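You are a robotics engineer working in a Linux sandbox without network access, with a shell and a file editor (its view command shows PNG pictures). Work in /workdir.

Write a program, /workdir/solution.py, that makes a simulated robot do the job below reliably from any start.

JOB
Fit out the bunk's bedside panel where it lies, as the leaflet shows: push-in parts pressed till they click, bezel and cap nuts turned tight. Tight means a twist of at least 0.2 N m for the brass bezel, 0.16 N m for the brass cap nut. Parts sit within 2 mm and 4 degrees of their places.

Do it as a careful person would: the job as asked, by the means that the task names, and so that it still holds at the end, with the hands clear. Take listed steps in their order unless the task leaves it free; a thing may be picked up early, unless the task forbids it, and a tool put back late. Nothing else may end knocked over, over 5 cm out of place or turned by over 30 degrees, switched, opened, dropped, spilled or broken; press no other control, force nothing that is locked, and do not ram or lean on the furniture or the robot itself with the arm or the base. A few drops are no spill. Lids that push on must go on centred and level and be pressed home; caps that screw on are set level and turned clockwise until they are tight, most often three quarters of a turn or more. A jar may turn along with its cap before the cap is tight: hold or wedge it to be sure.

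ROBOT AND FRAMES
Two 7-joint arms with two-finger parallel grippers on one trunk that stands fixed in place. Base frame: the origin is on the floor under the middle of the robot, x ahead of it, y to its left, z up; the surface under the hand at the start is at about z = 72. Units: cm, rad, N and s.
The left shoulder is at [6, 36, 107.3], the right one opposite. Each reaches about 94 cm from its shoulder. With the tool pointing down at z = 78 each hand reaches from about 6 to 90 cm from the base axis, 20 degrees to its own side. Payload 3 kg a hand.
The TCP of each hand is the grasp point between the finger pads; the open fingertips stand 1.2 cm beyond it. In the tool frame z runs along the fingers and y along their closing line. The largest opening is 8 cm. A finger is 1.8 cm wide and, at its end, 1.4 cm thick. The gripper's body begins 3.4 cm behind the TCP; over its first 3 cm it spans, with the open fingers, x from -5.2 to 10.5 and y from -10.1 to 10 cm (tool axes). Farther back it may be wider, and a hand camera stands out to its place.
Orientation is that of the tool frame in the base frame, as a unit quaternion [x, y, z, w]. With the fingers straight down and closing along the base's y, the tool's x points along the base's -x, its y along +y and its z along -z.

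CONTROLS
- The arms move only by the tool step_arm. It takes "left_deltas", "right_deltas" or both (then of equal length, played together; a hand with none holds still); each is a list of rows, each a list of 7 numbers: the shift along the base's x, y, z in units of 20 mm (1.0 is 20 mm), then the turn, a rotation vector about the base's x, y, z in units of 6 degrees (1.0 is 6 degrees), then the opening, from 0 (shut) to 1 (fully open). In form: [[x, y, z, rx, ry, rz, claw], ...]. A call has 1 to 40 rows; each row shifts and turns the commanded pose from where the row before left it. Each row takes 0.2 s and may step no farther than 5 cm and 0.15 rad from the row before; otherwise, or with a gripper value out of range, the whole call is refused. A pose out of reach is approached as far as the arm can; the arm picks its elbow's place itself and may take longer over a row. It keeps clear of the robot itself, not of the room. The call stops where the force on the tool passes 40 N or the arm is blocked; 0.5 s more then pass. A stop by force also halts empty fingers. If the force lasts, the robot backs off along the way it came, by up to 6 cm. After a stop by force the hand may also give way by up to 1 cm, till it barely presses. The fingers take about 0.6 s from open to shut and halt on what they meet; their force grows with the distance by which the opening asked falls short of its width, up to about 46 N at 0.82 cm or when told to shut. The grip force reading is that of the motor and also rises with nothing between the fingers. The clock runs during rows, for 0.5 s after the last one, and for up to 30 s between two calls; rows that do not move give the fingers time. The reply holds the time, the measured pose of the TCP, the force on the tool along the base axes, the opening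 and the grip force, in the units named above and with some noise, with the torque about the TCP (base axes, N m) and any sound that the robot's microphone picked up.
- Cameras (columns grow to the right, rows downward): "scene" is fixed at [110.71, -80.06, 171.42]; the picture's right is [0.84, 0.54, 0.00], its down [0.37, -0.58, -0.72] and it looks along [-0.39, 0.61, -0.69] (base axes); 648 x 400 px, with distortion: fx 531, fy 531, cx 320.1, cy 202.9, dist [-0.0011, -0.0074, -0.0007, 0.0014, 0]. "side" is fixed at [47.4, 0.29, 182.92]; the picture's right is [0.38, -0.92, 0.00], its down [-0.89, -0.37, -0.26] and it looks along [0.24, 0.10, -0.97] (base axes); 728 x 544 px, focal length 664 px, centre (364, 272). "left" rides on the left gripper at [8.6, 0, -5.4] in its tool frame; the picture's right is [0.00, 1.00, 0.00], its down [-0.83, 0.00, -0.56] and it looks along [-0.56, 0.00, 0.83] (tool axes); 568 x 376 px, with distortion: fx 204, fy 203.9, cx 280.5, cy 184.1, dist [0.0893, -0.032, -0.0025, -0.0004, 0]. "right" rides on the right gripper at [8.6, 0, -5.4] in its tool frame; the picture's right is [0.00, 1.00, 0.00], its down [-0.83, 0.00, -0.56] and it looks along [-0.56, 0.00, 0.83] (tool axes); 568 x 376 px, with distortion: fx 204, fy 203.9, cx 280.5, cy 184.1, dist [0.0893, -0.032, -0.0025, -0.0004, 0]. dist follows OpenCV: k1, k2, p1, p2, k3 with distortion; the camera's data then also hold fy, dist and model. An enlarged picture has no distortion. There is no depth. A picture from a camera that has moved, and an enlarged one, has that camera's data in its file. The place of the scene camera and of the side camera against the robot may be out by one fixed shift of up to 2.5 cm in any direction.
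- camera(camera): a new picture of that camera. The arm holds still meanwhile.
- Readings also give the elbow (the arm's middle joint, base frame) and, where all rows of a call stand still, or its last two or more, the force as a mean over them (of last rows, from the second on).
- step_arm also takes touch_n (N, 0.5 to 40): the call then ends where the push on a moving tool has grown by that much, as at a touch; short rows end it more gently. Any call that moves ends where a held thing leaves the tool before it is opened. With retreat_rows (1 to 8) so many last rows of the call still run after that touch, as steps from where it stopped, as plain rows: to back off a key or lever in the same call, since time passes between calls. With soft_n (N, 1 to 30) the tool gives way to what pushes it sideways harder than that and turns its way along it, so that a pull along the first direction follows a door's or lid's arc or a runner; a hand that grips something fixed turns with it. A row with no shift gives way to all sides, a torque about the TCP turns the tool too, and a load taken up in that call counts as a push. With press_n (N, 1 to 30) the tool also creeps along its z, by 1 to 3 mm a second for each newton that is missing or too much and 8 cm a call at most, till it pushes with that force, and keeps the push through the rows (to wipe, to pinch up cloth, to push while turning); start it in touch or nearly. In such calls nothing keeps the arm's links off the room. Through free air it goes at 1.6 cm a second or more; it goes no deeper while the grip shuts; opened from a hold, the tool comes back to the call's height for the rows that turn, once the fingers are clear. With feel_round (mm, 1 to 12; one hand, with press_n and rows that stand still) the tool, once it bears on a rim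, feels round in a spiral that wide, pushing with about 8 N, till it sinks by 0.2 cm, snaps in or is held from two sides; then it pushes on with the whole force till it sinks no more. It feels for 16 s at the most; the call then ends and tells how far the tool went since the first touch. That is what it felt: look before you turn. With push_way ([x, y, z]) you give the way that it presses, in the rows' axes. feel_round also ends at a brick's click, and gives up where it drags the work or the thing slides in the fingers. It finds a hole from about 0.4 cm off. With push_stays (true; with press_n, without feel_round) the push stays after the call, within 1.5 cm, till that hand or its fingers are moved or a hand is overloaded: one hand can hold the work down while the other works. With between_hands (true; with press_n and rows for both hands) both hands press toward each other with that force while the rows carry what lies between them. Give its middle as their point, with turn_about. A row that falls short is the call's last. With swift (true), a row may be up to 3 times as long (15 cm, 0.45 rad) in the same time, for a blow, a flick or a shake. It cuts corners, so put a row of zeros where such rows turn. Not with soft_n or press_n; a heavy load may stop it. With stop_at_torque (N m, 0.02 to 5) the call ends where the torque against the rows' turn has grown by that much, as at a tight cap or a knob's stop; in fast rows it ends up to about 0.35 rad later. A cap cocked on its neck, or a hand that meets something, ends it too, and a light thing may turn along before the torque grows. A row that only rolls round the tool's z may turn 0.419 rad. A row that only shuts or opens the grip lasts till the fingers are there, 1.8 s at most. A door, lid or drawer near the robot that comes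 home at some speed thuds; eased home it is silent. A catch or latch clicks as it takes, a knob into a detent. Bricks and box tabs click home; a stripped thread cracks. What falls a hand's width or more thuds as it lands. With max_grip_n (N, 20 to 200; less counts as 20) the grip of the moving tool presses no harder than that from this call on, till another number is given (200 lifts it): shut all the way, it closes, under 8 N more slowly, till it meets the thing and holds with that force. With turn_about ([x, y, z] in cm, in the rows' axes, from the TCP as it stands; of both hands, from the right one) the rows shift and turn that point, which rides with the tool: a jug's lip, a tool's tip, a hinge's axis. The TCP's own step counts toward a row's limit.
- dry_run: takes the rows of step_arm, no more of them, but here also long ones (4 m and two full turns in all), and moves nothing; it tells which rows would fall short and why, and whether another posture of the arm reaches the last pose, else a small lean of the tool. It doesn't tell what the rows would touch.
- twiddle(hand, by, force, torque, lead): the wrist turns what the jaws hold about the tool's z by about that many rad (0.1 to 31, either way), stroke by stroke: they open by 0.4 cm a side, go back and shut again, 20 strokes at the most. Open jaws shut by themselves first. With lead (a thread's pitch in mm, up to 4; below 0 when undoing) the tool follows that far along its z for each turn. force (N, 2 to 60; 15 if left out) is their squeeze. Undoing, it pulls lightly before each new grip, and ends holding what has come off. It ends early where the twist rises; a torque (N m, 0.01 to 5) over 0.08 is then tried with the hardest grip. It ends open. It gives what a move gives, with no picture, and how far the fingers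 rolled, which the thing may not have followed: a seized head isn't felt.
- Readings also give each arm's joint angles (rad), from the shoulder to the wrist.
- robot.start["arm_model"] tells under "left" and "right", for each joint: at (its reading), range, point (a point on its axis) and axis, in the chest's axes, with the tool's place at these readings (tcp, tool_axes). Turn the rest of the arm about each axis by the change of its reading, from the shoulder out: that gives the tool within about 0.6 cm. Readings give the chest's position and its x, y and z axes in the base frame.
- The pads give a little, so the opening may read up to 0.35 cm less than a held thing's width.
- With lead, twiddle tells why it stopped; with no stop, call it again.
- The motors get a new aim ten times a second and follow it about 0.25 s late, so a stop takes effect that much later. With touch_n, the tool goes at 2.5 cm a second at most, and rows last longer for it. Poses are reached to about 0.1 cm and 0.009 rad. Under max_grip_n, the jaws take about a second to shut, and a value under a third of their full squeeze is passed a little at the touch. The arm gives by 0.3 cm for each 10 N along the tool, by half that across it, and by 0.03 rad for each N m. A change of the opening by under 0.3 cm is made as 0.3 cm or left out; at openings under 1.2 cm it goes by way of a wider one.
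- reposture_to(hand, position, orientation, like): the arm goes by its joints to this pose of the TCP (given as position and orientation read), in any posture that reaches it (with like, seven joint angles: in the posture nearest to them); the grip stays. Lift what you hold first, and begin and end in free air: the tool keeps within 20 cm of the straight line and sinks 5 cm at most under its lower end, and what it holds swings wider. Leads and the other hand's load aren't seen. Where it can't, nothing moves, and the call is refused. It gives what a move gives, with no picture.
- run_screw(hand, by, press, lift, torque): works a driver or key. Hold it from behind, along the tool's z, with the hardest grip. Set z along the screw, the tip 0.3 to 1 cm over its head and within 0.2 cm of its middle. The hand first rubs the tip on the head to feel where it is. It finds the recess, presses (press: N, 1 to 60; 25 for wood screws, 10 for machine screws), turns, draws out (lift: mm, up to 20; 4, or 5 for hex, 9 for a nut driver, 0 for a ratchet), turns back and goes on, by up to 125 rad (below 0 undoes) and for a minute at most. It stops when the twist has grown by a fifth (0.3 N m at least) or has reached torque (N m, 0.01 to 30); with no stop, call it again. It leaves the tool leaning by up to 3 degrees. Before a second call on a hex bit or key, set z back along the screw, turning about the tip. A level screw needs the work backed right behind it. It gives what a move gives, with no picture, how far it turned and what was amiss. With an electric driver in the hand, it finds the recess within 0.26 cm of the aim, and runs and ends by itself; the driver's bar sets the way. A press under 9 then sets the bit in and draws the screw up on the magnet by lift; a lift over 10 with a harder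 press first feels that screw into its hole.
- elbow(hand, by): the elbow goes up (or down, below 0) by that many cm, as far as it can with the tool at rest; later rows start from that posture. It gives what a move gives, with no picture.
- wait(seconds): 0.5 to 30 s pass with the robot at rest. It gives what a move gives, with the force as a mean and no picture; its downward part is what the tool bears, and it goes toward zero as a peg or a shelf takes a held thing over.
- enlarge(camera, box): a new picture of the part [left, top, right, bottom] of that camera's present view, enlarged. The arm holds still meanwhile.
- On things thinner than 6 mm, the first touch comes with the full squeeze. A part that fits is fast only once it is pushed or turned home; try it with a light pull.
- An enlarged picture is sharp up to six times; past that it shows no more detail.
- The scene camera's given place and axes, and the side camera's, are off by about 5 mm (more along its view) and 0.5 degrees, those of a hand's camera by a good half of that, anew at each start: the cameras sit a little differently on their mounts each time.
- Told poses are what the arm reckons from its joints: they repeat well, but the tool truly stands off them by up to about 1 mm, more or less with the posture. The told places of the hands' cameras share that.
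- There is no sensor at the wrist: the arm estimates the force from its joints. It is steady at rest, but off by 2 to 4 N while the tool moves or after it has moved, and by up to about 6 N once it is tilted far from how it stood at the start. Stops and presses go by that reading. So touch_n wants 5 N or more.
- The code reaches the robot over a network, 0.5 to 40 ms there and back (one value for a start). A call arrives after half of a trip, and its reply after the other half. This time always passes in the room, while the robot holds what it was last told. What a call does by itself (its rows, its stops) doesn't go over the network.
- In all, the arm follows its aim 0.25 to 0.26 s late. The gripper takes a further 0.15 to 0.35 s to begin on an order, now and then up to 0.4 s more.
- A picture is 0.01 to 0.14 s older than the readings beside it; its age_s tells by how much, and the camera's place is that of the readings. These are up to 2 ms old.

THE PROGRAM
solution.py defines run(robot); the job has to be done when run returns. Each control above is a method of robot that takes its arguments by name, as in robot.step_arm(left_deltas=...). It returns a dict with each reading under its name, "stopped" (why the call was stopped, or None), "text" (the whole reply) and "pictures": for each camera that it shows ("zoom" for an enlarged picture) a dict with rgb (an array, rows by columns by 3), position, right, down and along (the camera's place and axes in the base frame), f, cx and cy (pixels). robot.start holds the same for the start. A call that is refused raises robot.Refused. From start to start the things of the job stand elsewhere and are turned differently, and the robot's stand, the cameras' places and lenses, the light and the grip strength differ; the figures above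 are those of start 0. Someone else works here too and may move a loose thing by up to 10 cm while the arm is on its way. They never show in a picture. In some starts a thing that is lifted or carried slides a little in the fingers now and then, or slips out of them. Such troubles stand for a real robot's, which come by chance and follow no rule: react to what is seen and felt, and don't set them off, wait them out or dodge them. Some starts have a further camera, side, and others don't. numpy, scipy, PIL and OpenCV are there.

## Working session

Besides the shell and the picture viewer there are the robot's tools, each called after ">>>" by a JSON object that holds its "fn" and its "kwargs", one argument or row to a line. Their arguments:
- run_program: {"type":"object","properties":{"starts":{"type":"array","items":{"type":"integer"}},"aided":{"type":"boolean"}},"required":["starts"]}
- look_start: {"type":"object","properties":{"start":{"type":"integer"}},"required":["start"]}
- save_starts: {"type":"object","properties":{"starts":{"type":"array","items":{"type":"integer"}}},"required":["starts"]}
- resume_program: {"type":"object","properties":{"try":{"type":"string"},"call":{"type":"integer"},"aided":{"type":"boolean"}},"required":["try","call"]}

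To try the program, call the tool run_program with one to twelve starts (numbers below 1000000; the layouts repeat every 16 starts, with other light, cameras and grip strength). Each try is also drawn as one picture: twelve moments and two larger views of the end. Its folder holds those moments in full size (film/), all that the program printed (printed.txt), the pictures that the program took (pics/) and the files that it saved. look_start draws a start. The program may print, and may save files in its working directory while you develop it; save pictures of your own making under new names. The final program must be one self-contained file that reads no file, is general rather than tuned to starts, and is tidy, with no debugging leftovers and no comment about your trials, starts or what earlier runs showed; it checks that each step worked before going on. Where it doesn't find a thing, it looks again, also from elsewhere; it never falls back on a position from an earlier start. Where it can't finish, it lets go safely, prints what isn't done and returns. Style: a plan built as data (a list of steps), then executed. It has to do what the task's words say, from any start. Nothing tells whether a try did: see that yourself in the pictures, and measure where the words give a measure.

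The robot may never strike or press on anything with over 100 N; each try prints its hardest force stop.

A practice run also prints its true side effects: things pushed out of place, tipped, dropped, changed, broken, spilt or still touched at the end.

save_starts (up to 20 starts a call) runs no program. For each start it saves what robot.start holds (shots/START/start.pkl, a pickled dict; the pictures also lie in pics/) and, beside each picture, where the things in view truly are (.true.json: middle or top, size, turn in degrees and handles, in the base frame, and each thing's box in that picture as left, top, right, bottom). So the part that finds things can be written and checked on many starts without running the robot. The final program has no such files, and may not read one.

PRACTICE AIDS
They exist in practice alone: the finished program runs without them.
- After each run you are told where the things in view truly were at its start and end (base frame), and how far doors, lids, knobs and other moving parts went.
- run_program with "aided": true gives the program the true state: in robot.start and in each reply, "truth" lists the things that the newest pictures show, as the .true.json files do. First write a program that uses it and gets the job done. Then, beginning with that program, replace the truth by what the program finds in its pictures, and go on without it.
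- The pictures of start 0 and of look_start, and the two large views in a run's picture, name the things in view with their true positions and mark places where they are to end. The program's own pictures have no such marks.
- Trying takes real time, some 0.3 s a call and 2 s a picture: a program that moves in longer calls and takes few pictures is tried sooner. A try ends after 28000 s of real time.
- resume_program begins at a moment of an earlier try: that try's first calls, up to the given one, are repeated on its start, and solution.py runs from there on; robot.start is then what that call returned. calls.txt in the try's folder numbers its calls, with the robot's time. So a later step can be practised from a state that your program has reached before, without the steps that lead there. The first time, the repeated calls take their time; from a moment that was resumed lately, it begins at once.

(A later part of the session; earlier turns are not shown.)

```bash
cd /workdir; cat src/e_arm.py src/b_parts.py
```

```text
# ----------------------------------------------------------------- the arms

DOWN = np.diag([-1.0, 1.0, -1.0])
UPPER_ARM, FOREARM, FOREARM_BEND, WRIST_OFFSET, HAND_LENGTH = 32.66, 39.28, 0.212, 8.8, 20.7
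ROLL_MIDDLE, ROLL_RANGE = -0.785, 2.862
OPEN = 8.0


class Trouble(Exception):
    """Something did not go as it was meant to."""


class DeadEnd(Trouble):
    """A trouble that no further attempt will mend."""


def pointing(p, yaw, tilt=0.0):
    """A pose with the fingers down; a tilt above zero lowers the camera's side."""
    return pose(p, turn(Z, yaw) @ turn(Y, -tilt) @ DOWN)


def lean_of(tools):
    return angle_between(tools[..., :3, 2], -Z)


def swing_and_yaw(tool):
    """An orientation as a yaw that is followed by a swing, given as a rotation vector."""
    swing = unit(np.cross(-Z, tool[:3, 2])) * np.radians(lean_of(tool))
    return swing, heading(-Rotation.from_rotvec(-swing).apply(tool[:3, 0]))


def dot(a, b):
    return (a * b).sum(-1, keepdims=True)


@dataclass
class Posture:
    """The arm with its elbow up."""
    slack: np.ndarray   # what is left of its reach
    twist: np.ndarray   # joint 5
    bend: np.ndarray    # joint 6
    roll: np.ndarray    # joint 7, from the middle of its range
    housing: np.ndarray  # points along the axis of joint 6

    @property
    def cost(self):
        room = ROLL_RANGE - abs(self.roll)
        possible = (self.slack > 0.08) & (self.slack < 45) & (room > 0.25) & (self.bend > 0.15) & (abs(self.twist) < 1.9)
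        strain = (0.6 / np.maximum(self.slack + 0.1, 0.1) + np.clip(1 - room / 0.7, 0, 1)
                  + 3 * np.clip(0.5 - self.bend, 0, 1) + 2 * np.clip(abs(self.twist) - 1.3, 0, 1))
        return np.where(possible, strain, np.inf)


class Arm:
    def __init__(self, robot, readings, catches, name):
        self.robot, self.readings, self.catches, self.name = robot, readings, catches, name
        self.side = 1 if name == "left" else -1
        self.shoulder = np.add(readings["chest position"], (6, 36 * self.side, 0))
        self.lens = robot.start["pictures"][name]
        self.told_offset = self.pose[:3, 3] - (camera_pose(self.lens) @ inv(MOUNT))[:3, 3]
        self.mount, self.table_rgb = MOUNT.copy(), None
        self.asked, self.parked = OPEN, False
        self.held, self.grip = None, None  # the part in the hand, and its pose in the tool's frame

    def call(self, control, **arguments):
        reply = getattr(self.robot, control)(**arguments)
        self.readings.update(reply)
        heard = " ".join(re.findall(r"^heard:.*", reply["text"], re.MULTILINE))
        self.catches += [sound != "pop" for sound in re.findall("snap|click|pop", heard)]
        if self.held:
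            self.held.pose = self.pose @ self.grip
        return reply

    def read(self, name):
        return np.array(self.readings[f"{self.name}_{name}"], float)

    @property
    def pose(self):
        return pose(self.read("position"), Rotation.from_quat(self.read("orientation")).as_matrix())

    @property
    def joints(self):
        return self.read("joint angles")

    @property
    def opening(self):
        return float(self.read("gripper_width"))

    @property
    def gripping(self):
        return self.opening > 0.25

    def posture(self, tools):
        x, z = tools[..., :3, 0], tools[..., :3, 2]
        flange = tools[..., :3, 3] - HAND_LENGTH * z - self.shoulder
        forearm = unit(flange * [1, 1, 0])
        for _ in range(6):
            offset = unit(forearm - dot(forearm, z) * z)
            wrist = flange - WRIST_OFFSET * offset
            reach, out = norm(wrist)[..., None], unit(wrist * [1, 1, 0])
            cosine = (FOREARM ** 2 + reach ** 2 - UPPER_ARM ** 2) / (2 * FOREARM * reach)
            slope = np.arcsin(wrist[..., 2:] / reach) - np.arccos(np.clip(cosine, -1, 1)) - FOREARM_BEND
            forearm = np.cos(slope) * out + np.sin(slope) * Z
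        level = np.cross(Z, out)
        twist = np.arctan2(dot(z, level), dot(z, np.cross(level, forearm)))
        roll = -self.side * np.arctan2(dot(x, np.cross(offset, z)), -dot(x, offset))
        roll = np.radians(wrapped(np.degrees(roll - ROLL_MIDDLE)))
        housing = np.stack([self.shoulder + wrist + side * np.cross(offset, z) for side in (-7, 0, 7)], -2)
        return Posture(UPPER_ARM + FOREARM - reach[..., 0], twist[..., 0], np.radians(angle_between(forearm, z)),
                       roll[..., 0], housing)

    def way(self, start, goal, stride=3.5):
        """Poses that lead from one pose to another, with the yaw going the way that the wrist allows."""
        (swing0, yaw0), (swing1, yaw1) = swing_and_yaw(start), swing_and_yaw(goal)
        ends = np.array([start, goal])
        bearings, rolls = heading(ends[:, :3, 3] - self.shoulder), np.degrees(self.posture(ends).roll)
        foreseen = bearings[1] - bearings[0] + self.side * (rolls[1] - rolls[0])
        spin = foreseen + wrapped(yaw1 - yaw0 - foreseen)
        shift, angle = goal[:3, 3] - start[:3, 3], norm(swing1 - swing0) + np.radians(abs(spin))
        rows = int(np.ceil(max(norm(shift) / stride, angle / 0.14, 1)))
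        return [pose(start[:3, 3] + t * shift, Rotation.from_rotvec(swing0 + t * (swing1 - swing0)).as_matrix()
                     @ turn(Z, yaw0 + t * spin) @ DOWN) for t in np.arange(1, rows + 1) / rows]

    def follow(self, poses, opening=None, **options):
        """Moves through poses, one to a row, and gives the robot's reply."""
        self.asked, self.parked = self.asked if opening is None else opening, False
        rows = [[*(b[:3, 3] - a[:3, 3]) / 2, *np.degrees(rotvec(b[:3, :3] @ a[:3, :3].T)) / 6, self.asked / OPEN]
                for a, b in zip([self.pose, *poses], poses)]
        for i in range(0, len(rows), 40):
            reply = self.call("step_arm", **{f"{self.name}_deltas": np.array(rows[i:i + 40]).tolist()}, **options)
            if reply["stopped"]:
                break
        return reply

    def go(self, goal, opening=None, stride=2.0, rest=1, **options):
        """Moves in a straight line."""
        return self.follow(self.way(self.pose, goal, stride) + [goal] * rest, opening, **options)

    def stay(self, rows, opening=None, **options):
        return self.follow([self.pose] * rows, opening, **options)

    def lookout(self, x, y, z, yaw, tilt):
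        return pointing((x, y * self.side, z), yaw * self.side, tilt)

    def lookouts(self, spot, z, ways):
        """Poses over a spot, or as near to it as the arm reaches with ease."""
        out = (spot - self.shoulder) * [1, 1, 0]
        x, y, _ = self.shoulder + unit(out) * min(norm(out), 72)
        return [pointing((x, y, z + higher), heading(out) + self.side * yaw, tilt) for yaw, tilt, higher in ways]

    def picture(self, box):
        box = [int(round(edge)) for edge in box]
        return View(self.call("enlarge", camera=self.name, box=box)["pictures"]["zoom"], self)

    def wide(self):
        return self.picture([0, 0, *self.lens["rgb"].shape[1::-1]])

    def zoom(self, points, margin=0.5):
        """An enlarged picture that holds the points and so many centimetres around them."""
        lens, size = self.lens, np.array(self.lens["rgb"].shape[1::-1])
        P = apply(inv(self.pose @ self.mount), points)
        depth = np.maximum(P[:, 2:], 1.0)
        flat = np.clip(P[:, :2] / depth, -1.3, 1.3)
        r2, (k1, k2) = np.minimum(dot(flat, flat), 2.5), lens["dist"][:2]
        uv = flat * (1 + k1 * r2 + k2 * r2 ** 2) * lens["f"] + [lens["cx"], lens["cy"]]
        reach = margin * lens["f"] / depth
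        low, high = np.clip((uv - reach).min(0), 0, size), np.clip((uv + reach).max(0), 0, size)
        half = size / 2 * np.clip(((high - low) / size).max(), 1 / 6, 1)
        middle = np.clip((low + high) / 2, half, size - half)
        return self.picture([*middle - half, *middle + half])


# ---------------------------------------------- the things of the job, in cm

LAMP_AT, SWITCH_AT = (5.0, 10.5), (5.5, -9.0)
MORTISES_AT = (-6.75, 15.0), (-6.75, -5.0)
PEG_HOLES_AT = (-6.2, -10.0), (-6.2, -15.0)
POCKETS = (-3.02, 1.6, 2.4), (-0.21, 2.0, 2.0), (2.9, 2.38, 2.38)
PANEL_HEIGHT = 3.15


def bore(r, z0, z1, at=(0, 0), lead=0.1):
    """A round hole with a lead-in at its top."""
    return [disc(r, z0, z1 - lead, at, cut=True), disc(r, z1 - lead, z1, at, r + lead, cut=True, creases=False)]


def pin(z0, z1, at=(0, 0)):
    return [disc(0.3, z0, z1 - 0.08, at), disc(0.3, z1 - 0.08, z1, at, 0.22)]


def insert(sx, sy, *more):
    return Shape(box(sx, sy, 0, 0.12, foot=0.12), box(sx, sy, 0.12, 2.9), *more, spacing=0.1)


def bracket(side):
    return Shape(box(1.0, 3.6, -1.4, -1.25, foot=0.12), box(1.0, 3.6, -1.25, 0), box(1.8, 6.5, 0, 5),
                 box(0.7, 1.09, 0, 5, (0.55 * side, -2), cut=True), disc(0.3, 5, 7, (0, 2)))


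PANEL = Shape(box(22, 36, -1.9, 0), *bore(2.33, -1.9, 0, LAMP_AT), box(3.54, 9.34, -1.9, 0, SWITCH_AT, cut=True),
              *[box(3.65, 1.045, -1.4, 0, at, cut=True) for at in MORTISES_AT],
              *[piece for at in PEG_HOLES_AT for piece in bore(0.61, -1.4, 0, at)], spacing=0.25)
JIG = Shape(box(25, 4.4, 0, 2.2, (0, 17.4)), box(25, 4.4, 0, 2.2, (0, -17.4)), spacing=1)
RACK = Shape(box(12, 21, 0, 1.9), spacing=0.5)
RACK_SLOTS = {"left ledge bracket": placed(-3, 5, 1.9, -90), "right ledge bracket": placed(-3, -5, 1.9, -90),
              "ledge board": placed(4.5, 0, 0.4, -90)}
BLOCK = Shape(box(5, 9, 0, 1.8), *bore(0.64, 0.4, 1.8, (0, 2.4)), *bore(0.64, 0.4, 1.8, (0, -2.4)))
LEAFLET = Shape(Piece(False, (14.1, 0), 0, 26.5, (14.1, 21.25), (0.05, 21.25)), spacing=1)


@dataclass(eq=False)
class Kind:
    """What a part looks like, how it can lie and how it can be held."""
    shape: Shape
    colour: str
    ups: list           # the directions of its own that can point up when it lies; the usual one first
    pinches: list       # (closing line, points for the TCP), with the widest opening where that is limited
    round: bool = False
    alike: list = field(default_factory=list)     # turns after which it fits just as well
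    mistakes: list = field(default_factory=list)  # turns about its middle after which it only looks nearly the same

    @cached_property
    def rests(self):
        """Its poses on a surface at height 0, with its middle over the origin."""
        rests = []
        for up in unit(self.ups):
            R = turn(np.cross(up, Z) if abs(up[2]) < 1 else X, angle_between(up, Z))
            x, y, _ = R @ self.shape.middle
            rests.append(pose((-x, -y, -(self.shape.hull @ up).min()), R))
        return rests


def turned(shape, colour, heights, ups, offsets=(0,)):
    pinches = [(Y, grid(offsets, [0], heights)), (Z, grid([0, 0.4, 0.8], [0], [shape.middle[2]]))]
    return Kind(shape, colour, ups, pinches, round=True)


def boxy(shape, colour, ups, mistakes=()):
    offsets = np.array([-0.9, -0.45, 0, 0.45, 0.9])
    heights = [1.45, 1.8, 2.3, 2.8, 3.3]
    pinches = [(Y, grid(offsets, [0], heights)), (X, grid([0], offsets, heights)),
               (Z, grid(offsets, offsets, [shape.middle[2]]))]
    return Kind(shape, colour, ups, pinches, mistakes=mistakes)


def holed(top, *pieces, depth, room):
    holes = [box(a + room, b + room, top - depth, top, (x, 0), cut=True) for x, a, b in POCKETS]
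    return Shape(*pieces, *holes)


HALF_TURN = [turn(Z, 180)]
KINDS = {
    "light can": turned(
        Shape(disc(2.18, 0, 0.12, top=2.3), disc(2.3, 0.12, 2.4), disc(2.85, 2.4, 2.7), disc(2.3, 2.7, 3.8),
              disc(2.12, 2.0, 3.7, cut=True, creases=False), disc(2.12, 3.7, 3.8, cut=True)),
        "black", [1.4, 1.9, 2.5, 3.0, 3.5, 3.8, 4.1], [Z, -Z, (1, 0, 0.24)], (0, 0.6)),
    "lamp module": turned(
        Shape(*lathe((0, 1.88), (0.12, 2.0), (2.66, 2.0), (2.78, 1.88)), disc(1.6, 2.78, 2.805), disc(0.68, 2.805, 2.83)),
        "metal", [-0.2, 0.6, 1.4, 2.0, 2.6, 3.1], [Z, -Z, X], (0, 0.6)),
    "opal lens": turned(
        Shape(disc(2.3, 0, 1.11), disc(2.3, 1.11, 1.3, top=0.8, creases=False), disc(2.12, 0, 0.8, cut=True)),
        "white", [-0.6, -0.3, 1.4, 1.55, 1.7], [Z, -Z], (0, 0.6)),
    "brass bezel": turned(
        Shape(disc(2.9, 0, 2.62), disc(2.9, 2.62, 2.97, top=2.7), disc(2.45, 0, 2.7, cut=True),
              disc(1.89, 2.7, 2.97, cut=True)),
        "brass", [0.4, 1.2, 1.8, 2.3], [Z, -Z, X], (0, 0.6)),
    "dimmer knob": turned(
        Shape(disc(1.1, 0, 1.37), disc(1.1, 1.37, 1.57, top=0.98), disc(0.3, 0, 1.0, cut=True), spacing=0.1),
        "black", [-0.2, 0.15, 0.8, 1.4, 1.7], [Z, -Z, X], (0, 0.6)),
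    "brass cap nut": turned(
        Shape(disc(0.8, 0, 0.39), disc(1.25, 0.39, 1.39),
              *lathe((1.39, 1.25), (1.62, 0.95), (1.76, 0.55), (1.8, 0.15), creases=False),
              disc(0.31, 0, 1.2, cut=True), spacing=0.1),
        "brass", [0.0, 0.35, 0.9, 1.4, 1.7], [Z, -Z, X], (0, 0.6)),
    "peg": turned(
        Shape(disc(0.48, 0, 0.12, top=0.6, creases=False), disc(0.6, 0.12, 1.4), disc(0.9, 1.4, 1.8, top=0.88),
              *lathe((1.8, 0.88), (2.4, 0.68), (3.2, 0.6), (4.2, 0.53), (5.4, 0.53), creases=False),
              disc(0.53, 5.4, 5.7, top=1.1, creases=False), disc(1.1, 5.7, 6.2),
              *lathe((6.2, 1.1), (6.47, 0.78), (6.6, 0.35), creases=False), spacing=0.12),
        "brown", [4.0, 5.9, 6.3], [(1, 0, 0.05), Z], (0, 0.45, 0.7, 0.95)),
    "rocker insert": boxy(
        insert(1.6, 2.4, box(1.17, 1.8, 2.9, 3.13), Piece(False, (0, 0), 2.96, 3.13, (0.585, 0), (0.585, 0.9), cut=True)),
        "white", [X, Z, -Z, Y], [turn(X, 180)]),
    "charging insert": boxy(
        insert(2.0, 2.0, *[box(0.93, 0.33, 2.87, 2.9, (0, y), cut=True) for y in (-0.4, 0.4)]),
        "blue", [X, Z, -Z, Y], [turn(X, 180), turn(Z, 90)]),
    "dimmer insert": boxy(
        insert(2.36, 2.36, *pin(2.9, 3.9)), "black", [X, Z]),
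    "mounting frame": Kind(
        holed(3.4, box(9.3, 3.5, 0, 0.12, foot=0.12), box(9.3, 3.5, 0.12, 2.65),
              box(10.6, 4.4, 2.65, 3.4), depth=2.0, room=0.05),
        "orange", [Z, -Z, (0, 1, 0.17), (0, -1, 0.17)],
        [(Y, grid([-1.5, 0, 1.5], [0], [0.4, 1.5, 2.4, 3.2, 4.05])),
         (Z, grid([-1.6, 1.3], [-1.5, 0, 1.5], [1.7])), (X, grid([4.7], [-0.3, -0.15, 0, 0.15, 0.3], [3.6, 3.9]), 0.7)]),
    "switch cover": Kind(
        holed(1.17, box(11.6, 5.2, 0, 1.17), box(10.75, 4.55, 0, 0.89, cut=True), depth=0.28, room=0.17),
        "brass", [Z, -Z],
        [(Y, grid([-1.5, 0, 1.5], [0], [-0.6, -0.3, 1.4, 1.55, 1.7])),
         (X, grid([5.0], [-0.3, -0.15, 0, 0.15, 0.3], [1.45, 1.7]), 0.7)]),
    "left ledge bracket": Kind(
        bracket(1), "wood", [X, -X, Y, -Y],
        [(X, grid([0], [-0.4, 0.4], [2.5, 3.8, 4.5])), (Y, grid([-0.6, 0, 0.6], [0], [2.5, 3.8, 4.5]))]),
    "right ledge bracket": Kind(
        bracket(-1), "wood", [X, -X, Y, -Y],
        [(X, grid([0], [-0.4, 0.4], [2.5, 3.8, 4.5])), (Y, grid([-0.6, 0, 0.6], [0], [2.5, 3.8, 4.5]))]),
    "ledge board": Kind(
        Shape(box(19.3, 1.0, 0, 5.0), spacing=0.25), "wood", [Z, Y, -Y],
        [(Y, grid([-2.5, 0, 2.5], [0], [2.5, 3.5, 4.3])), (Z, grid([-2.5, 0, 2.5], [-0.9, 0, 0.9], [2.5]))],
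        alike=HALF_TURN),
    "book bar": Kind(
        Shape(box(22.4, 1.8, 0, 1.0), *bore(0.34, 0, 1, (10, 0)), *bore(0.34, 0, 1, (-10, 0))),
        "brown", [Z, Y],
        [(Y, grid([-5, -3, 0, 3, 5], [0], [-0.4, 0.5, 1.4, 1.6])), (Z, grid([-3, 0, 3], [-0.7, 0, 0.7], [0.5]))],
        alike=HALF_TURN),
}
```

```bash
cd /workdir; cat src/d_world.py src/c_vision.py
```

```text
# --------------------------------------------------- what is known to be where

@dataclass(eq=False)
class Part(Body):
    kind: Kind = None
    step: Step = None  # the step of the plan in which it was fitted
    doubts: float = 0.0  # how much speaks for each of the ways in which it may have been mistaken
    failures: list = field(default_factory=list)  # the tool's poses in which gripping it failed
    last_seen: np.ndarray = None

    @property
    def fitted(self):
        return self.step is not None

    def forget(self):
        if self.pose is not None:
            self.last_seen, self.pose, self.doubts = self.middle, None, 0.0


class World:
    def __init__(self):
        self.table_z = 72.0
        self.panel = Body("panel", PANEL, "panel")
        self.leaflet = Body("leaflet", LEAFLET, "paper")
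        self.rack, self.block = Body("rack", RACK, "rack"), Body("peg block", BLOCK, "black")
        self.jig = Body("jig", JIG, "black")
        self.parts = [Part(step.part, KINDS[step.part].shape, KINDS[step.part].colour, kind=KINDS[step.part])
                      for step in PLAN]

    @property
    def fixtures(self):
        return [b for b in (self.panel, self.jig, self.rack, self.block, self.leaflet) if b.pose is not None]

    def bodies(self, but=()):
        return [b for b in self.fixtures + self.parts if b.pose is not None and b not in but]

    def loose(self, name=None):
        return [p for p in self.parts if not p.fitted and name in (None, p.name)]

    def set_panel(self, T):
        self.panel.pose, self.jig.pose = T, raised(T, -PANEL_HEIGHT)
        self.table_z = self.jig.pose[2, 3]


class Scan:
    """A view held against the bodies that are known: what it shows that they do not explain."""

    def __init__(self, view, world, but=()):
        self.view, self.world, self.known = view, world, world.bodies(but)
        rows, columns = view.hues.shape[:2]
        self.uv = 2 * grid(range(rows), range(columns))[:, ::-1]
        rays = view.rays(self.uv)
        depths = np.array([(world.table_z - view.eye[2]) / np.minimum(rays[:, 2], -1e-3)]
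                          + [body.cast(view.eye, rays) for body in self.known + view.hand])
        self.depth = depths.min(0).reshape(rows, columns).astype(np.float32)
        self.hits = view.eye + self.depth[..., None] * rays.reshape(rows, columns, 3)
        label = depths.argmin(0).reshape(rows, columns)
        colours = ["table"] + [body.colour for body in self.known + view.hand]
        pixels = view.focal / np.median(self.depth) / 2
        self.kernel = np.ones((2 * int(0.2 * pixels + 1) + 1,) * 2, np.uint8)
        self.blind = self.grown(label > len(self.known))
        for i, body in enumerate(self.known, 1):
            if body is world.leaflet:
                self.blind |= self.grown(label == i)
            if body is world.panel:
                self.blind |= (label == i) & (self.hits[..., 2] < body.pose[2, 3] - 0.15)
        expected = np.zeros(view.hues.shape, bool)
        for colour in set(colours) - {"hand"}:
            expected |= self.grown(np.equal(colours, colour)[label])[..., None] & (SPEAKS[colour] > 0)
        self.odd = view.hues * ~expected * ~self.blind[..., None]
        self.open_table = label == 0

    def grown(self, mask):
        return cv2.dilate(mask.astype(np.uint8), self.kernel) > 0

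    @cached_property
    def on_table(self):
        """The pixels that show the table or what stands on it."""
        x, y = self.hits[..., 0], self.hits[..., 1]
        green = (self.view.hues[..., 0] > 0.8) & (x > 35) & (x < 120) & (abs(y) < 90) & ~self.blind
        _, label, stats, _ = cv2.connectedComponentsWithStats(green.astype(np.uint8), connectivity=4)
        large = green & (stats[label, cv2.CC_STAT_AREA] > 0.1 * stats[1:, cv2.CC_STAT_AREA].max(initial=0))
        mask = (~self.open_table).astype(np.uint8)
        if large.any():
            cv2.fillConvexPoly(mask, cv2.convexHull(cv2.findNonZero(large.astype(np.uint8))), 1)
        return cv2.erode(mask, np.ones((3, 3), np.uint8)) > 0

    def blobs(self, colours):
        """Unexplained patches that things of these colours could make, the largest first."""
        found = []
        for hue in {hue for colour in colours for hue in np.flatnonzero(SPEAKS[colour] == 1)[:1]}:
            mask = (self.odd[..., hue] > 0.5) & self.on_table
            count, label = cv2.connectedComponents(cv2.morphologyEx(mask.astype(np.uint8), cv2.MORPH_CLOSE,
                                                                    self.kernel))
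            for i in range(1, count):
                where = (label == i) & mask
                area = ((2 * self.depth[where] / self.view.focal) ** 2).sum()
                if area > 0.9:
                    found.append(Blob(hue, area, self.uv[where.ravel()], self.hits[where]))
        return sorted(found, key=lambda blob: -blob.area)

    def silhouette(self, body, count=700):
        """Points that fill a body's outline, points just around it, and the area that each stands for."""
        uv = self.view.project(apply(body.pose, body.shape.corners))
        step = np.sqrt(np.prod(np.ptp(uv, axis=0)) / count)
        us, vs = (np.arange(low - 2 * step, high + 2 * step, step) for low, high in zip(uv.min(0), uv.max(0)))
        rays = self.view.rays(grid(us, vs))
        depth = body.cast(self.view.eye, rays).reshape(len(us), len(vs)).astype(np.float32)
        inside = np.isfinite(depth)
        beside = cv2.erode(np.minimum(depth, 1e4), np.ones((5, 5), np.uint8))
        around = (beside < 1e3) & (cv2.dilate(inside.astype(np.uint8), np.ones((3, 3), np.uint8)) == 0)
        return (self.view.eye + rays[inside.ravel()] * depth[inside, None],
                self.view.eye + rays[around.ravel()] * beside[around, None],
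                (step / self.view.scale(body.middle)) ** 2)

    def support(self, colour):
        """For each pixel: how it speaks for a thing of that colour, how much of it is new, and its depth."""
        speaks = SPEAKS[colour]
        new = self.odd @ np.maximum(speaks, 0) * self.on_table
        return np.dstack([new + self.view.hues @ np.minimum(speaks, 0) * ~self.blind, new, self.depth])

    def cover(self, body, support, shifts=np.zeros((1, 3)), count=700):
        """For each shift of a body: the area that speaks for it, the area in sight, and the whole area."""
        inside, around, area = self.silhouette(body, count)
        P = np.vstack([inside, around])[None] + shifts[:, None]
        uv = self.view.project(P)
        speaks, new, depth = np.moveaxis(sample(support, uv / 2), 2, 0)
        seen = self.view.within(uv, 0) & (norm(P - self.view.eye) < depth + 0.3)
        n = len(inside)
        score = (speaks * seen)[:, :n].sum(1) - 0.5 * (new * seen)[:, n:].sum(1)
        return score * area, seen[:, :n].sum(1) * area, n * area

    def shows(self, part):
        """Whether a part is at its place, or None where too little of that place is in sight."""
        if not self.view.within(self.view.project(part.middle)):
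            return None
        inside = self.silhouette(part)[0]
        seen = self.view.sees(inside, [body for body in self.known if body is not part])
        if seen.mean() < 0.7:
            return None
        speaks = self.view.hues @ np.maximum(SPEAKS[part.colour], 0)
        return sample(speaks, self.view.project(inside[seen])[None] / 2).mean() > 0.2


@dataclass
class Blob:
    hue: int
    area: float
    uv: np.ndarray
    behind: np.ndarray  # the points of the known surfaces that its pixels hide

    @property
    def middle(self):
        return self.behind.mean(0)

    def levels(self, world):
        """The heights of the surfaces that it may lie on."""
        tops = [world.panel.pose[2, 3]] + [b.pose[2, 3] + b.shape.high[2] for b in (world.rack, world.block)]
        shares = [(np.abs(self.behind[:, 2] - z) < 0.03).mean() for z in tops]
        return [z for z, share in zip([*tops, world.table_z], [*shares, 1.2 - sum(shares)]) if share > 0.3]


@dataclass
class Match:
    name: str
    pose: np.ndarray
    score: float
    cover: float = 0.0
    quality: float = 0.0
    in_sight: float = 0.0

    @property
    def good(self):
        return self.quality > 0.4 and self.cover > 0.25 and self.in_sight > 0.55


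def settle_lying(views, body, others, shift=0.2, degrees=3.0, lift=0.04, lean=0.3):
    """Fits a body that lies on a level surface."""
    frame = pose(body.middle)
    return Fitter(views, [body], others, frame, twist_spread((shift, shift, lift), (lean, lean, degrees))).best()


def candidates(scan, blob, name):
    """The best few ways in which a kind of part covers a blob."""
    kind, view = KINDS[name], scan.view
    support, found = scan.support(kind.colour), []
    for z, (i, rest) in itertools.product(blob.levels(scan.world), enumerate(kind.rests)):
        spots = view.on_level(blob.uv, z + apply(rest, kind.shape.middle)[2])[:, :2]
        centre = spots.mean(0)
        reach = np.clip(np.ptp(spots, axis=0) / 2 - 0.3 * kind.shape.radius, 0.8, 5)
        step = max(0.27, np.sqrt(np.prod(reach) / 40))
        shifts = grid(*[spread(-r, r, step) for r in reach], [0])
        spins = kind.round and abs(rest[2, 2]) > 0.99
        yaws = [0] if spins else np.arange(0, 360, 15 if kind.shape.radius < 4 else 6)
        ways = []
        for yaw in yaws:
            body = Body(name, kind.shape, kind.colour, placed(*centre, z, yaw) @ rest)
            scores = scan.cover(body, support, shifts, 250)[0]
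            ways.append((scores.max(), yaw, shifted(body.pose, shifts[scores.argmax()])))
        for _ in range(4):
            if ways:
                score, yaw, T = max(ways, key=lambda way: way[0])
                found.append(Match(name, T, score))
                ways = [way for way in ways if abs(wrapped(way[1] - yaw)) > 60]
    return found


def judged(scan, match):
    """A candidate after its edges were fitted, with a score of edges and colour together."""
    kind, view = KINDS[match.name], scan.view
    body = Body(match.name, kind.shape, kind.colour, match.pose)
    fit = settle_lying([view], body, scan.known, 0.25, 5.0)
    body.pose = fit.move @ body.pose
    (area,), (seen,), whole = scan.cover(body, scan.support(kind.colour))
    usual = angle_between(body.pose[2, :3], kind.rests[0][2, :3]) < 20
    score = fit.evidence / view.scale(body.middle) + 1.5 * area + 1.0 * usual
    return Match(match.name, body.pose, score, area / (seen + 0.1), fit.quality, seen / (whole + 0.1))


def identify(scan, blob, names):
    """The kind of part and the pose that explain a blob best."""
    found = [match for name in names if SPEAKS[KINDS[name].colour][blob.hue] == 1
             for match in candidates(scan, blob, name)]
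    tried = []
    for match in sorted(found, key=lambda match: -match.score):
        first = all(other.name != match.name for other in tried)
        if match.score > 0.4 and len(tried) < 14 and (first or match.score > 0.7 * tried[0].score):
            tried.append(match)
    return max((judged(scan, match) for match in tried), key=lambda match: match.score, default=None)


def find_large(scans, body, z, xs, ys, yaws):
    """The pose within these bounds at which the outline of a large body takes in most of its colour."""
    supports = [cv2.pyrDown(scan.support(body.colour)[..., 0]) for scan in scans]

    def taken_in(place):
        corners, total = apply(placed(*place[:2], z, place[2]), body.shape.corners), 0
        for scan, support in zip(scans, supports):
            outline = cv2.convexHull(np.clip(4 * scan.view.project(corners), -1e5, 1e5).astype(np.int32))
            total += np.vdot(cv2.fillConvexPoly(np.zeros_like(support), outline, 1, shift=4), support)
        return total

    best = max(grid(spread(*xs, 2), spread(*ys, 2), spread(*yaws, 6)), key=taken_in)
    for size in (1, 1, 0.5, 0.5, 0.25):
        best = max(best + size * grid([0, -1, 1], [0, -1, 1], [0, -3, 3]), key=taken_in)
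    return placed(*best[:2], z, best[2])


# ------------------------------------------------------------------ seeing

MOUNT = pose((8.6, 0, -5.4), np.array([Y, unit([-0.8276, 0, -0.5614]), unit([-0.5614, 0, 0.8276])]).T)
FINGER = [(Shape(box(1.9, 1.55, -0.7, 1.25)), pose((0, 0.72, 0))),
          (Shape(box(2.2, 1.15, -1.4, 1.2)), pose((0, 1.65, -1.55), turn(X, 29))),
          (Shape(box(2.4, 2.0, -3.6, -2.2)), pose((0, 1.95, 0)))]
PALM = Shape(box(4.6, 20.4, -10.5, -3.3))

# Log of red to green, of blue to green and of green, against the table's: the mean, then the spread.
HUES = {"table": ((0.0, 0.0, -0.1), (0.04, 0.035, 0.5)), "black": ((0.15, 0.12, -0.8), (0.05, 0.05, 0.5)),
        "white": ((0.16, 0.08, 0.5), (0.05, 0.05, 0.35)), "wood": ((0.3, -0.14, 0.3), (0.05, 0.05, 0.4)),
        "brown": ((0.37, -0.03, -0.15), (0.06, 0.05, 0.35)), "brass": ((0.33, -0.65, 0.0), (0.1, 0.25, 0.6)),
        "orange": ((0.8, -0.45, -0.3), (0.2, 0.25, 0.6)), "blue": ((-0.15, 0.5, -0.4), (0.13, 0.16, 0.6))}
# How far a hue in the picture speaks for a thing of a colour; hues that are not named speak against it.
SHOWS = {"black": {"black": 1, "white": -0.3}, "white": {"white": 1, "black": 0.2},
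         "metal": {"white": 1, "brass": 1, "wood": 0.5, "black": 0.2, "table": -0.1},
         "wood": {"wood": 1, "brown": 0.3, "brass": 0}, "brown": {"brown": 1, "wood": -0.2, "black": -0.3},
         "brass": {"brass": 1, "wood": 0.3, "white": 0}, "orange": {"orange": 1, "brown": 0},
         "blue": {"blue": 1, "black": 0}, "table": {"table": 1},
         "rack": {"black": 1, "wood": 0.3, "brown": 0.3, "white": 0, "brass": 0},
         "panel": {"wood": 1, "white": 0, "brown": 0, "brass": 0},
         "paper": {"white": 1, "wood": 0.5, "black": 0.5, "brown": 0.3, "brass": 0.3}}
SPEAKS = {colour: np.array([hues.get(hue, -1) for hue in HUES], np.float32) for colour, hues in SHOWS.items()}


def camera_pose(picture):
    axes = np.array([picture["right"], picture["down"], picture["along"]]).T
    return pose(picture["position"], Rotation.from_matrix(axes).as_matrix())


def sample(image, uv):
    uv = uv.astype(np.float32)
    return cv2.remap(image, uv[..., 0], uv[..., 1], cv2.INTER_LINEAR, borderMode=cv2.BORDER_REPLICATE)


class View:
    """A picture of a hand's camera, with the place of the hand and of its fingers."""

    def __init__(self, picture, arm):
        self.arm, self.rgb, self.focal = arm, picture["rgb"], picture["f"]
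        self.centre = np.array([picture["cx"] - 0.5, picture["cy"]])
        self.size = np.array(self.rgb.shape[1::-1])
        self.tool = shifted(camera_pose(picture) @ inv(MOUNT), arm.told_offset)
        sides = [self.tool @ pose(R=turn(Z, a)) @ pose(arm.opening / 2 * Y) for a in (0, 180)]
        self.hand = [Body("hand", shape, "hand", side @ T) for side in sides for shape, T in FINGER]
        self.hand.append(Body("hand", PALM, "hand", self.tool))

    @property
    def camera(self):
        return self.tool @ self.arm.mount

    @property
    def eye(self):
        return self.camera[:3, 3]

    def pixel(self, P):
        """The pixels of points given in the camera's frame."""
        return P[..., :2] / np.maximum(P[..., 2:], 0.1) * self.focal + self.centre

    def project(self, P):
        return self.pixel(apply(inv(self.camera), P))

    def within(self, uv, margin=4):
        return ((uv > margin) & (uv < self.size - 1 - margin)).all(-1)

    def rays(self, uv):
        return unit(np.c_[(uv - self.centre) / self.focal, np.ones(len(uv))]) @ self.camera[:3, :3].T

    def on_level(self, uv, z):
        """Where the rays of pixels meet a height."""
        rays = self.rays(np.atleast_2d(uv))
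        return self.eye + rays * (z - self.eye[2]) / np.minimum(rays[:, 2:], -1e-3)

    def scale(self, P):
        """Pixels to the centimetre at a point."""
        return self.focal / max(apply(inv(self.camera), P)[2], 3.0)

    def sees(self, P, bodies):
        """Which points lie in the picture with nothing before them."""
        seen = self.within(self.project(P))
        rays, reach = unit(P - self.eye), norm(P - self.eye)
        for body in [*bodies, *self.hand]:
            if seen.any():
                seen[seen] = body.cast(self.eye, rays[seen]) > reach[seen] - 0.05
        return seen

    @cached_property
    def levels(self):
        """The picture at full, half, quarter and eighth size."""
        images = [self.rgb.astype(np.float32)]
        for _ in range(3):
            images.append(cv2.pyrDown(images[-1]))
        return [cv2.GaussianBlur(images[0], (0, 0), 1.0), *images[1:]]

    @cached_property
    def grain(self):
        """The steps in colour that noise and texture alone make, at each level."""
        return [0.5 + np.median(norm(image[1:] - image[:-1])) for image in self.levels]

    @cached_property
    def flows(self):
        """How clearly an edge runs at each pixel, as a vector of twice the angle of its normal."""
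        flows = []
        for image, grain in zip(self.levels, self.grain):
            gy, gx = np.gradient(image, axis=(0, 1))
            flow = np.dstack([(gx * gx - gy * gy).sum(2), (2 * gx * gy).sum(2)])
            flow /= (gx * gx + gy * gy).sum(2, keepdims=True) + (4 * grain) ** 2
            flows.append(cv2.GaussianBlur(flow, (0, 0), 0.7))
        return flows

    @cached_property
    def hues(self):
        """How likely each hue is at each pixel of the half-size picture."""
        r, g, b = np.moveaxis(np.log((self.levels[1] / self.arm.table_rgb + 0.07) / 1.07), 2, 0)
        features = np.dstack([r - g, b - g, g])
        odds = np.dstack([(1 + (((features - mean) / sigma) ** 2).sum(2) / 6) ** -4.5 / np.prod(sigma)
                          for mean, sigma in HUES.values()])
        return (odds / odds.sum(2, keepdims=True)).astype(np.float32)

    def seek(self, uv, normal, blur):
        """For points on edges: how far along its normal each finds an edge, and how clear that is."""
        level = int(np.clip(np.log2(blur / 2.5), 0, 3))
        size, steps = 2 ** level, np.arange(-2.5 * blur / 2 ** level - 1.5, 2.5 * blur / 2 ** level + 1.6, 0.5)
        line = uv[:, None] / size + steps[:, None] * normal[:, None]
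        tangent = normal[:, None, ::-1] * [1, -1]
        profile = sum(sample(self.levels[level], line + k * tangent) for k in (-2, -1, 0, 1, 2)) / 5
        slope = norm(profile[:, 2:] - profile[:, :-2])
        before, here, after, steps = slope[:, :-2], slope[:, 1:-1], slope[:, 2:], steps[2:-2]
        peaks = here * (here >= before) * (here > after)
        best = np.arange(len(uv)), np.argmax(np.sqrt(peaks) * np.exp(-0.5 * (steps * size / blur) ** 2), 1)
        bend = np.minimum(before[best] - 2 * here[best] + after[best], -1e-6)
        offset = size * (steps[best[1]] + np.clip(0.25 * (before[best] - after[best]) / bend, -0.5, 0.5))
        return offset, np.clip((peaks[best] / self.grain[level] - 1.0) / 2.5, 0, 1)


class Edges:
    """The edges of some bodies that a view should show, in the camera's frame."""

    def __init__(self, view, bodies, others):
        points, tangents = [], []
        for body in bodies:
            P, D = body.shape.outline(apply(inv(body.pose), view.eye))
            points.append(apply(body.pose, P))
            tangents.append(D @ body.pose[:3, :3].T * body.shape.spacing)
        P, D = np.vstack(points), np.vstack(tangents)
        seen = view.sees(P, [*bodies, *others])
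        self.view, self.points, self.ends = view, P[seen], P[seen] + 0.01 * D[seen]

    def project(self, to_camera):
        """Pixels, normals and lengths in the picture."""
        uv = self.view.pixel(apply(to_camera, self.points))
        step = self.view.pixel(apply(to_camera, self.ends)) - uv
        return uv, unit(step[..., ::-1] * [-1, 1]), 100 * norm(step)


@dataclass
class Fit:
    """How bodies have to move to lie on the edges in some pictures, and how well they then do."""
    move: np.ndarray
    twist: np.ndarray
    length: float       # pixels of edge that should show
    found: float        # pixels of edge that do
    doubt: np.ndarray   # what is left of the spread of the twist

    @property
    def quality(self):
        return self.found / (self.length + 20)

    @property
    def evidence(self):
        return self.found - 0.35 * self.length


def twist_spread(shift, degrees):
    return np.r_[np.broadcast_to(shift, 3), np.radians(np.broadcast_to(degrees, 3))] + 1e-6


class Fitter:
    """Moves bodies together, by a twist in a given frame, until their edges lie on those of the pictures.

    With twelve spreads instead of six, the camera's mount is fitted as well.
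    """

    def __init__(self, views, bodies, others, frame, sigma):
        self.views, self.bodies, self.others, self.frame, self.sigma = views, bodies, others, frame, sigma
        self.scale = max(view.scale(frame[:3, 3]) for view in views)
        self.lever = min(max(body.shape.radius for body in bodies), 12.0)

    def move(self, twist):
        return self.frame @ motion(twist[..., :6]) @ inv(self.frame)

    def to_camera(self, view, twist, since):
        camera = view.camera @ motion(twist[6:]) if len(self.sigma) > 6 else view.camera
        return inv(camera) @ self.move(twist) @ inv(self.move(since))

    def edges(self, twist):
        bodies = [body.at(self.move(twist) @ body.pose) for body in self.bodies]
        return [e for e in (Edges(view, bodies, self.others) for view in self.views) if len(e.points)]

    def unsure(self, sigma):
        """How many pixels edges may be off at such a spread."""
        return self.scale * np.hypot(sigma[:3].max(), 0.7 * self.lever * sigma[3:6].max())

    def settle(self, twist, blur):
        """Least squares on the nearest edges, looked for ever more narrowly."""
        blurs = np.r_[np.geomspace(np.clip(blur, 2, 30), 1.5, 7), 1.5, 1.5]
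        steps = 1e-4 * np.eye(len(twist))
        for i, blur in enumerate(blurs):
            if i % 3 == 0:
                since, edges = twist, self.edges(twist)
            normal, side, length, found = np.diag(self.sigma ** -2), -twist / self.sigma ** 2, 0, 0
            for edge in edges:
                uv, n, pixels = edge.project(self.to_camera(edge.view, twist, since))
                offset, clear = edge.view.seek(uv, n, blur)
                moved = np.array([self.to_camera(edge.view, twist + step, since) for step in steps])
                J = ((edge.view.pixel(apply(moved, edge.points)) - uv) * n).sum(2) / 1e-4
                weight = clear * np.minimum(pixels / (3 * blur), 1) / (1 + (offset / (0.7 * blur)) ** 2) ** 2
                weight *= 60 / (60 + weight.sum())  # errors along one edge are not independent
                normal = normal + J * weight @ J.T / blur ** 2
                side = side + J @ (weight * offset) / blur ** 2
                length += pixels.sum()
                found += (pixels * clear * np.exp(-0.5 * (offset / 1.3) ** 2)).sum()
            twist = twist + np.linalg.solve(normal, side)
        return Fit(self.move(twist), twist, length, found, np.sqrt(np.diag(np.linalg.inv(normal))))

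    def flow(self, edges, twists, blur):
        """How well the edges run along those of the pictures for each of many twists."""
        level, total = int(np.clip(np.log2(blur / 1.5), 0, 3)), 0
        for edge in edges:
            to_camera = inv(edge.view.camera)
            _, n, pixels = edge.project(to_camera)
            some = slice(None, None, len(n) // 200 + 1)
            uv = edge.view.pixel(apply(to_camera @ self.move(twists), edge.points[some]))
            wanted = np.c_[n[:, 0] ** 2 - n[:, 1] ** 2, 2 * n[:, 0] * n[:, 1]] * pixels[:, None]
            total = total + (sample(edge.view.flows[level], uv / 2 ** level) * wanted[some]).sum((1, 2))
        return total + np.zeros(len(twists))

    def guesses(self, count=3):
        """The most promising of many twists drawn from the spread."""
        random, edges = np.random.default_rng(0), self.edges(np.zeros(6))
        blur, sigma = self.unsure(self.sigma) / 3, self.sigma * 1.3
        twists = random.normal(size=(1500, 6)) * sigma
        scores, best = self.flow(edges, twists, blur), []
        for _ in range(count):
            twist = twists[np.argmax(scores)]
            scores[norm((twists - twist)[:, :3] / sigma[:3]) < 0.7] = -np.inf
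            for shrink in (3, 6):
                near = twist + random.normal(size=(250, 6)) * sigma / shrink
                twist = near[np.argmax(self.flow(edges, near, blur * 2 / shrink))]
            best.append(twist)
        return best

    def best(self):
        blur = self.unsure(self.sigma)
        fits = [self.settle(np.zeros(len(self.sigma)), blur)]
        if len(self.sigma) == 6 and blur > 3:
            fits += [self.settle(twist, blur / 4) for twist in self.guesses()]
        return max(fits, key=lambda fit: fit.evidence - 0.01 * fit.length * ((fit.twist / self.sigma) ** 2).sum() / 2)
```

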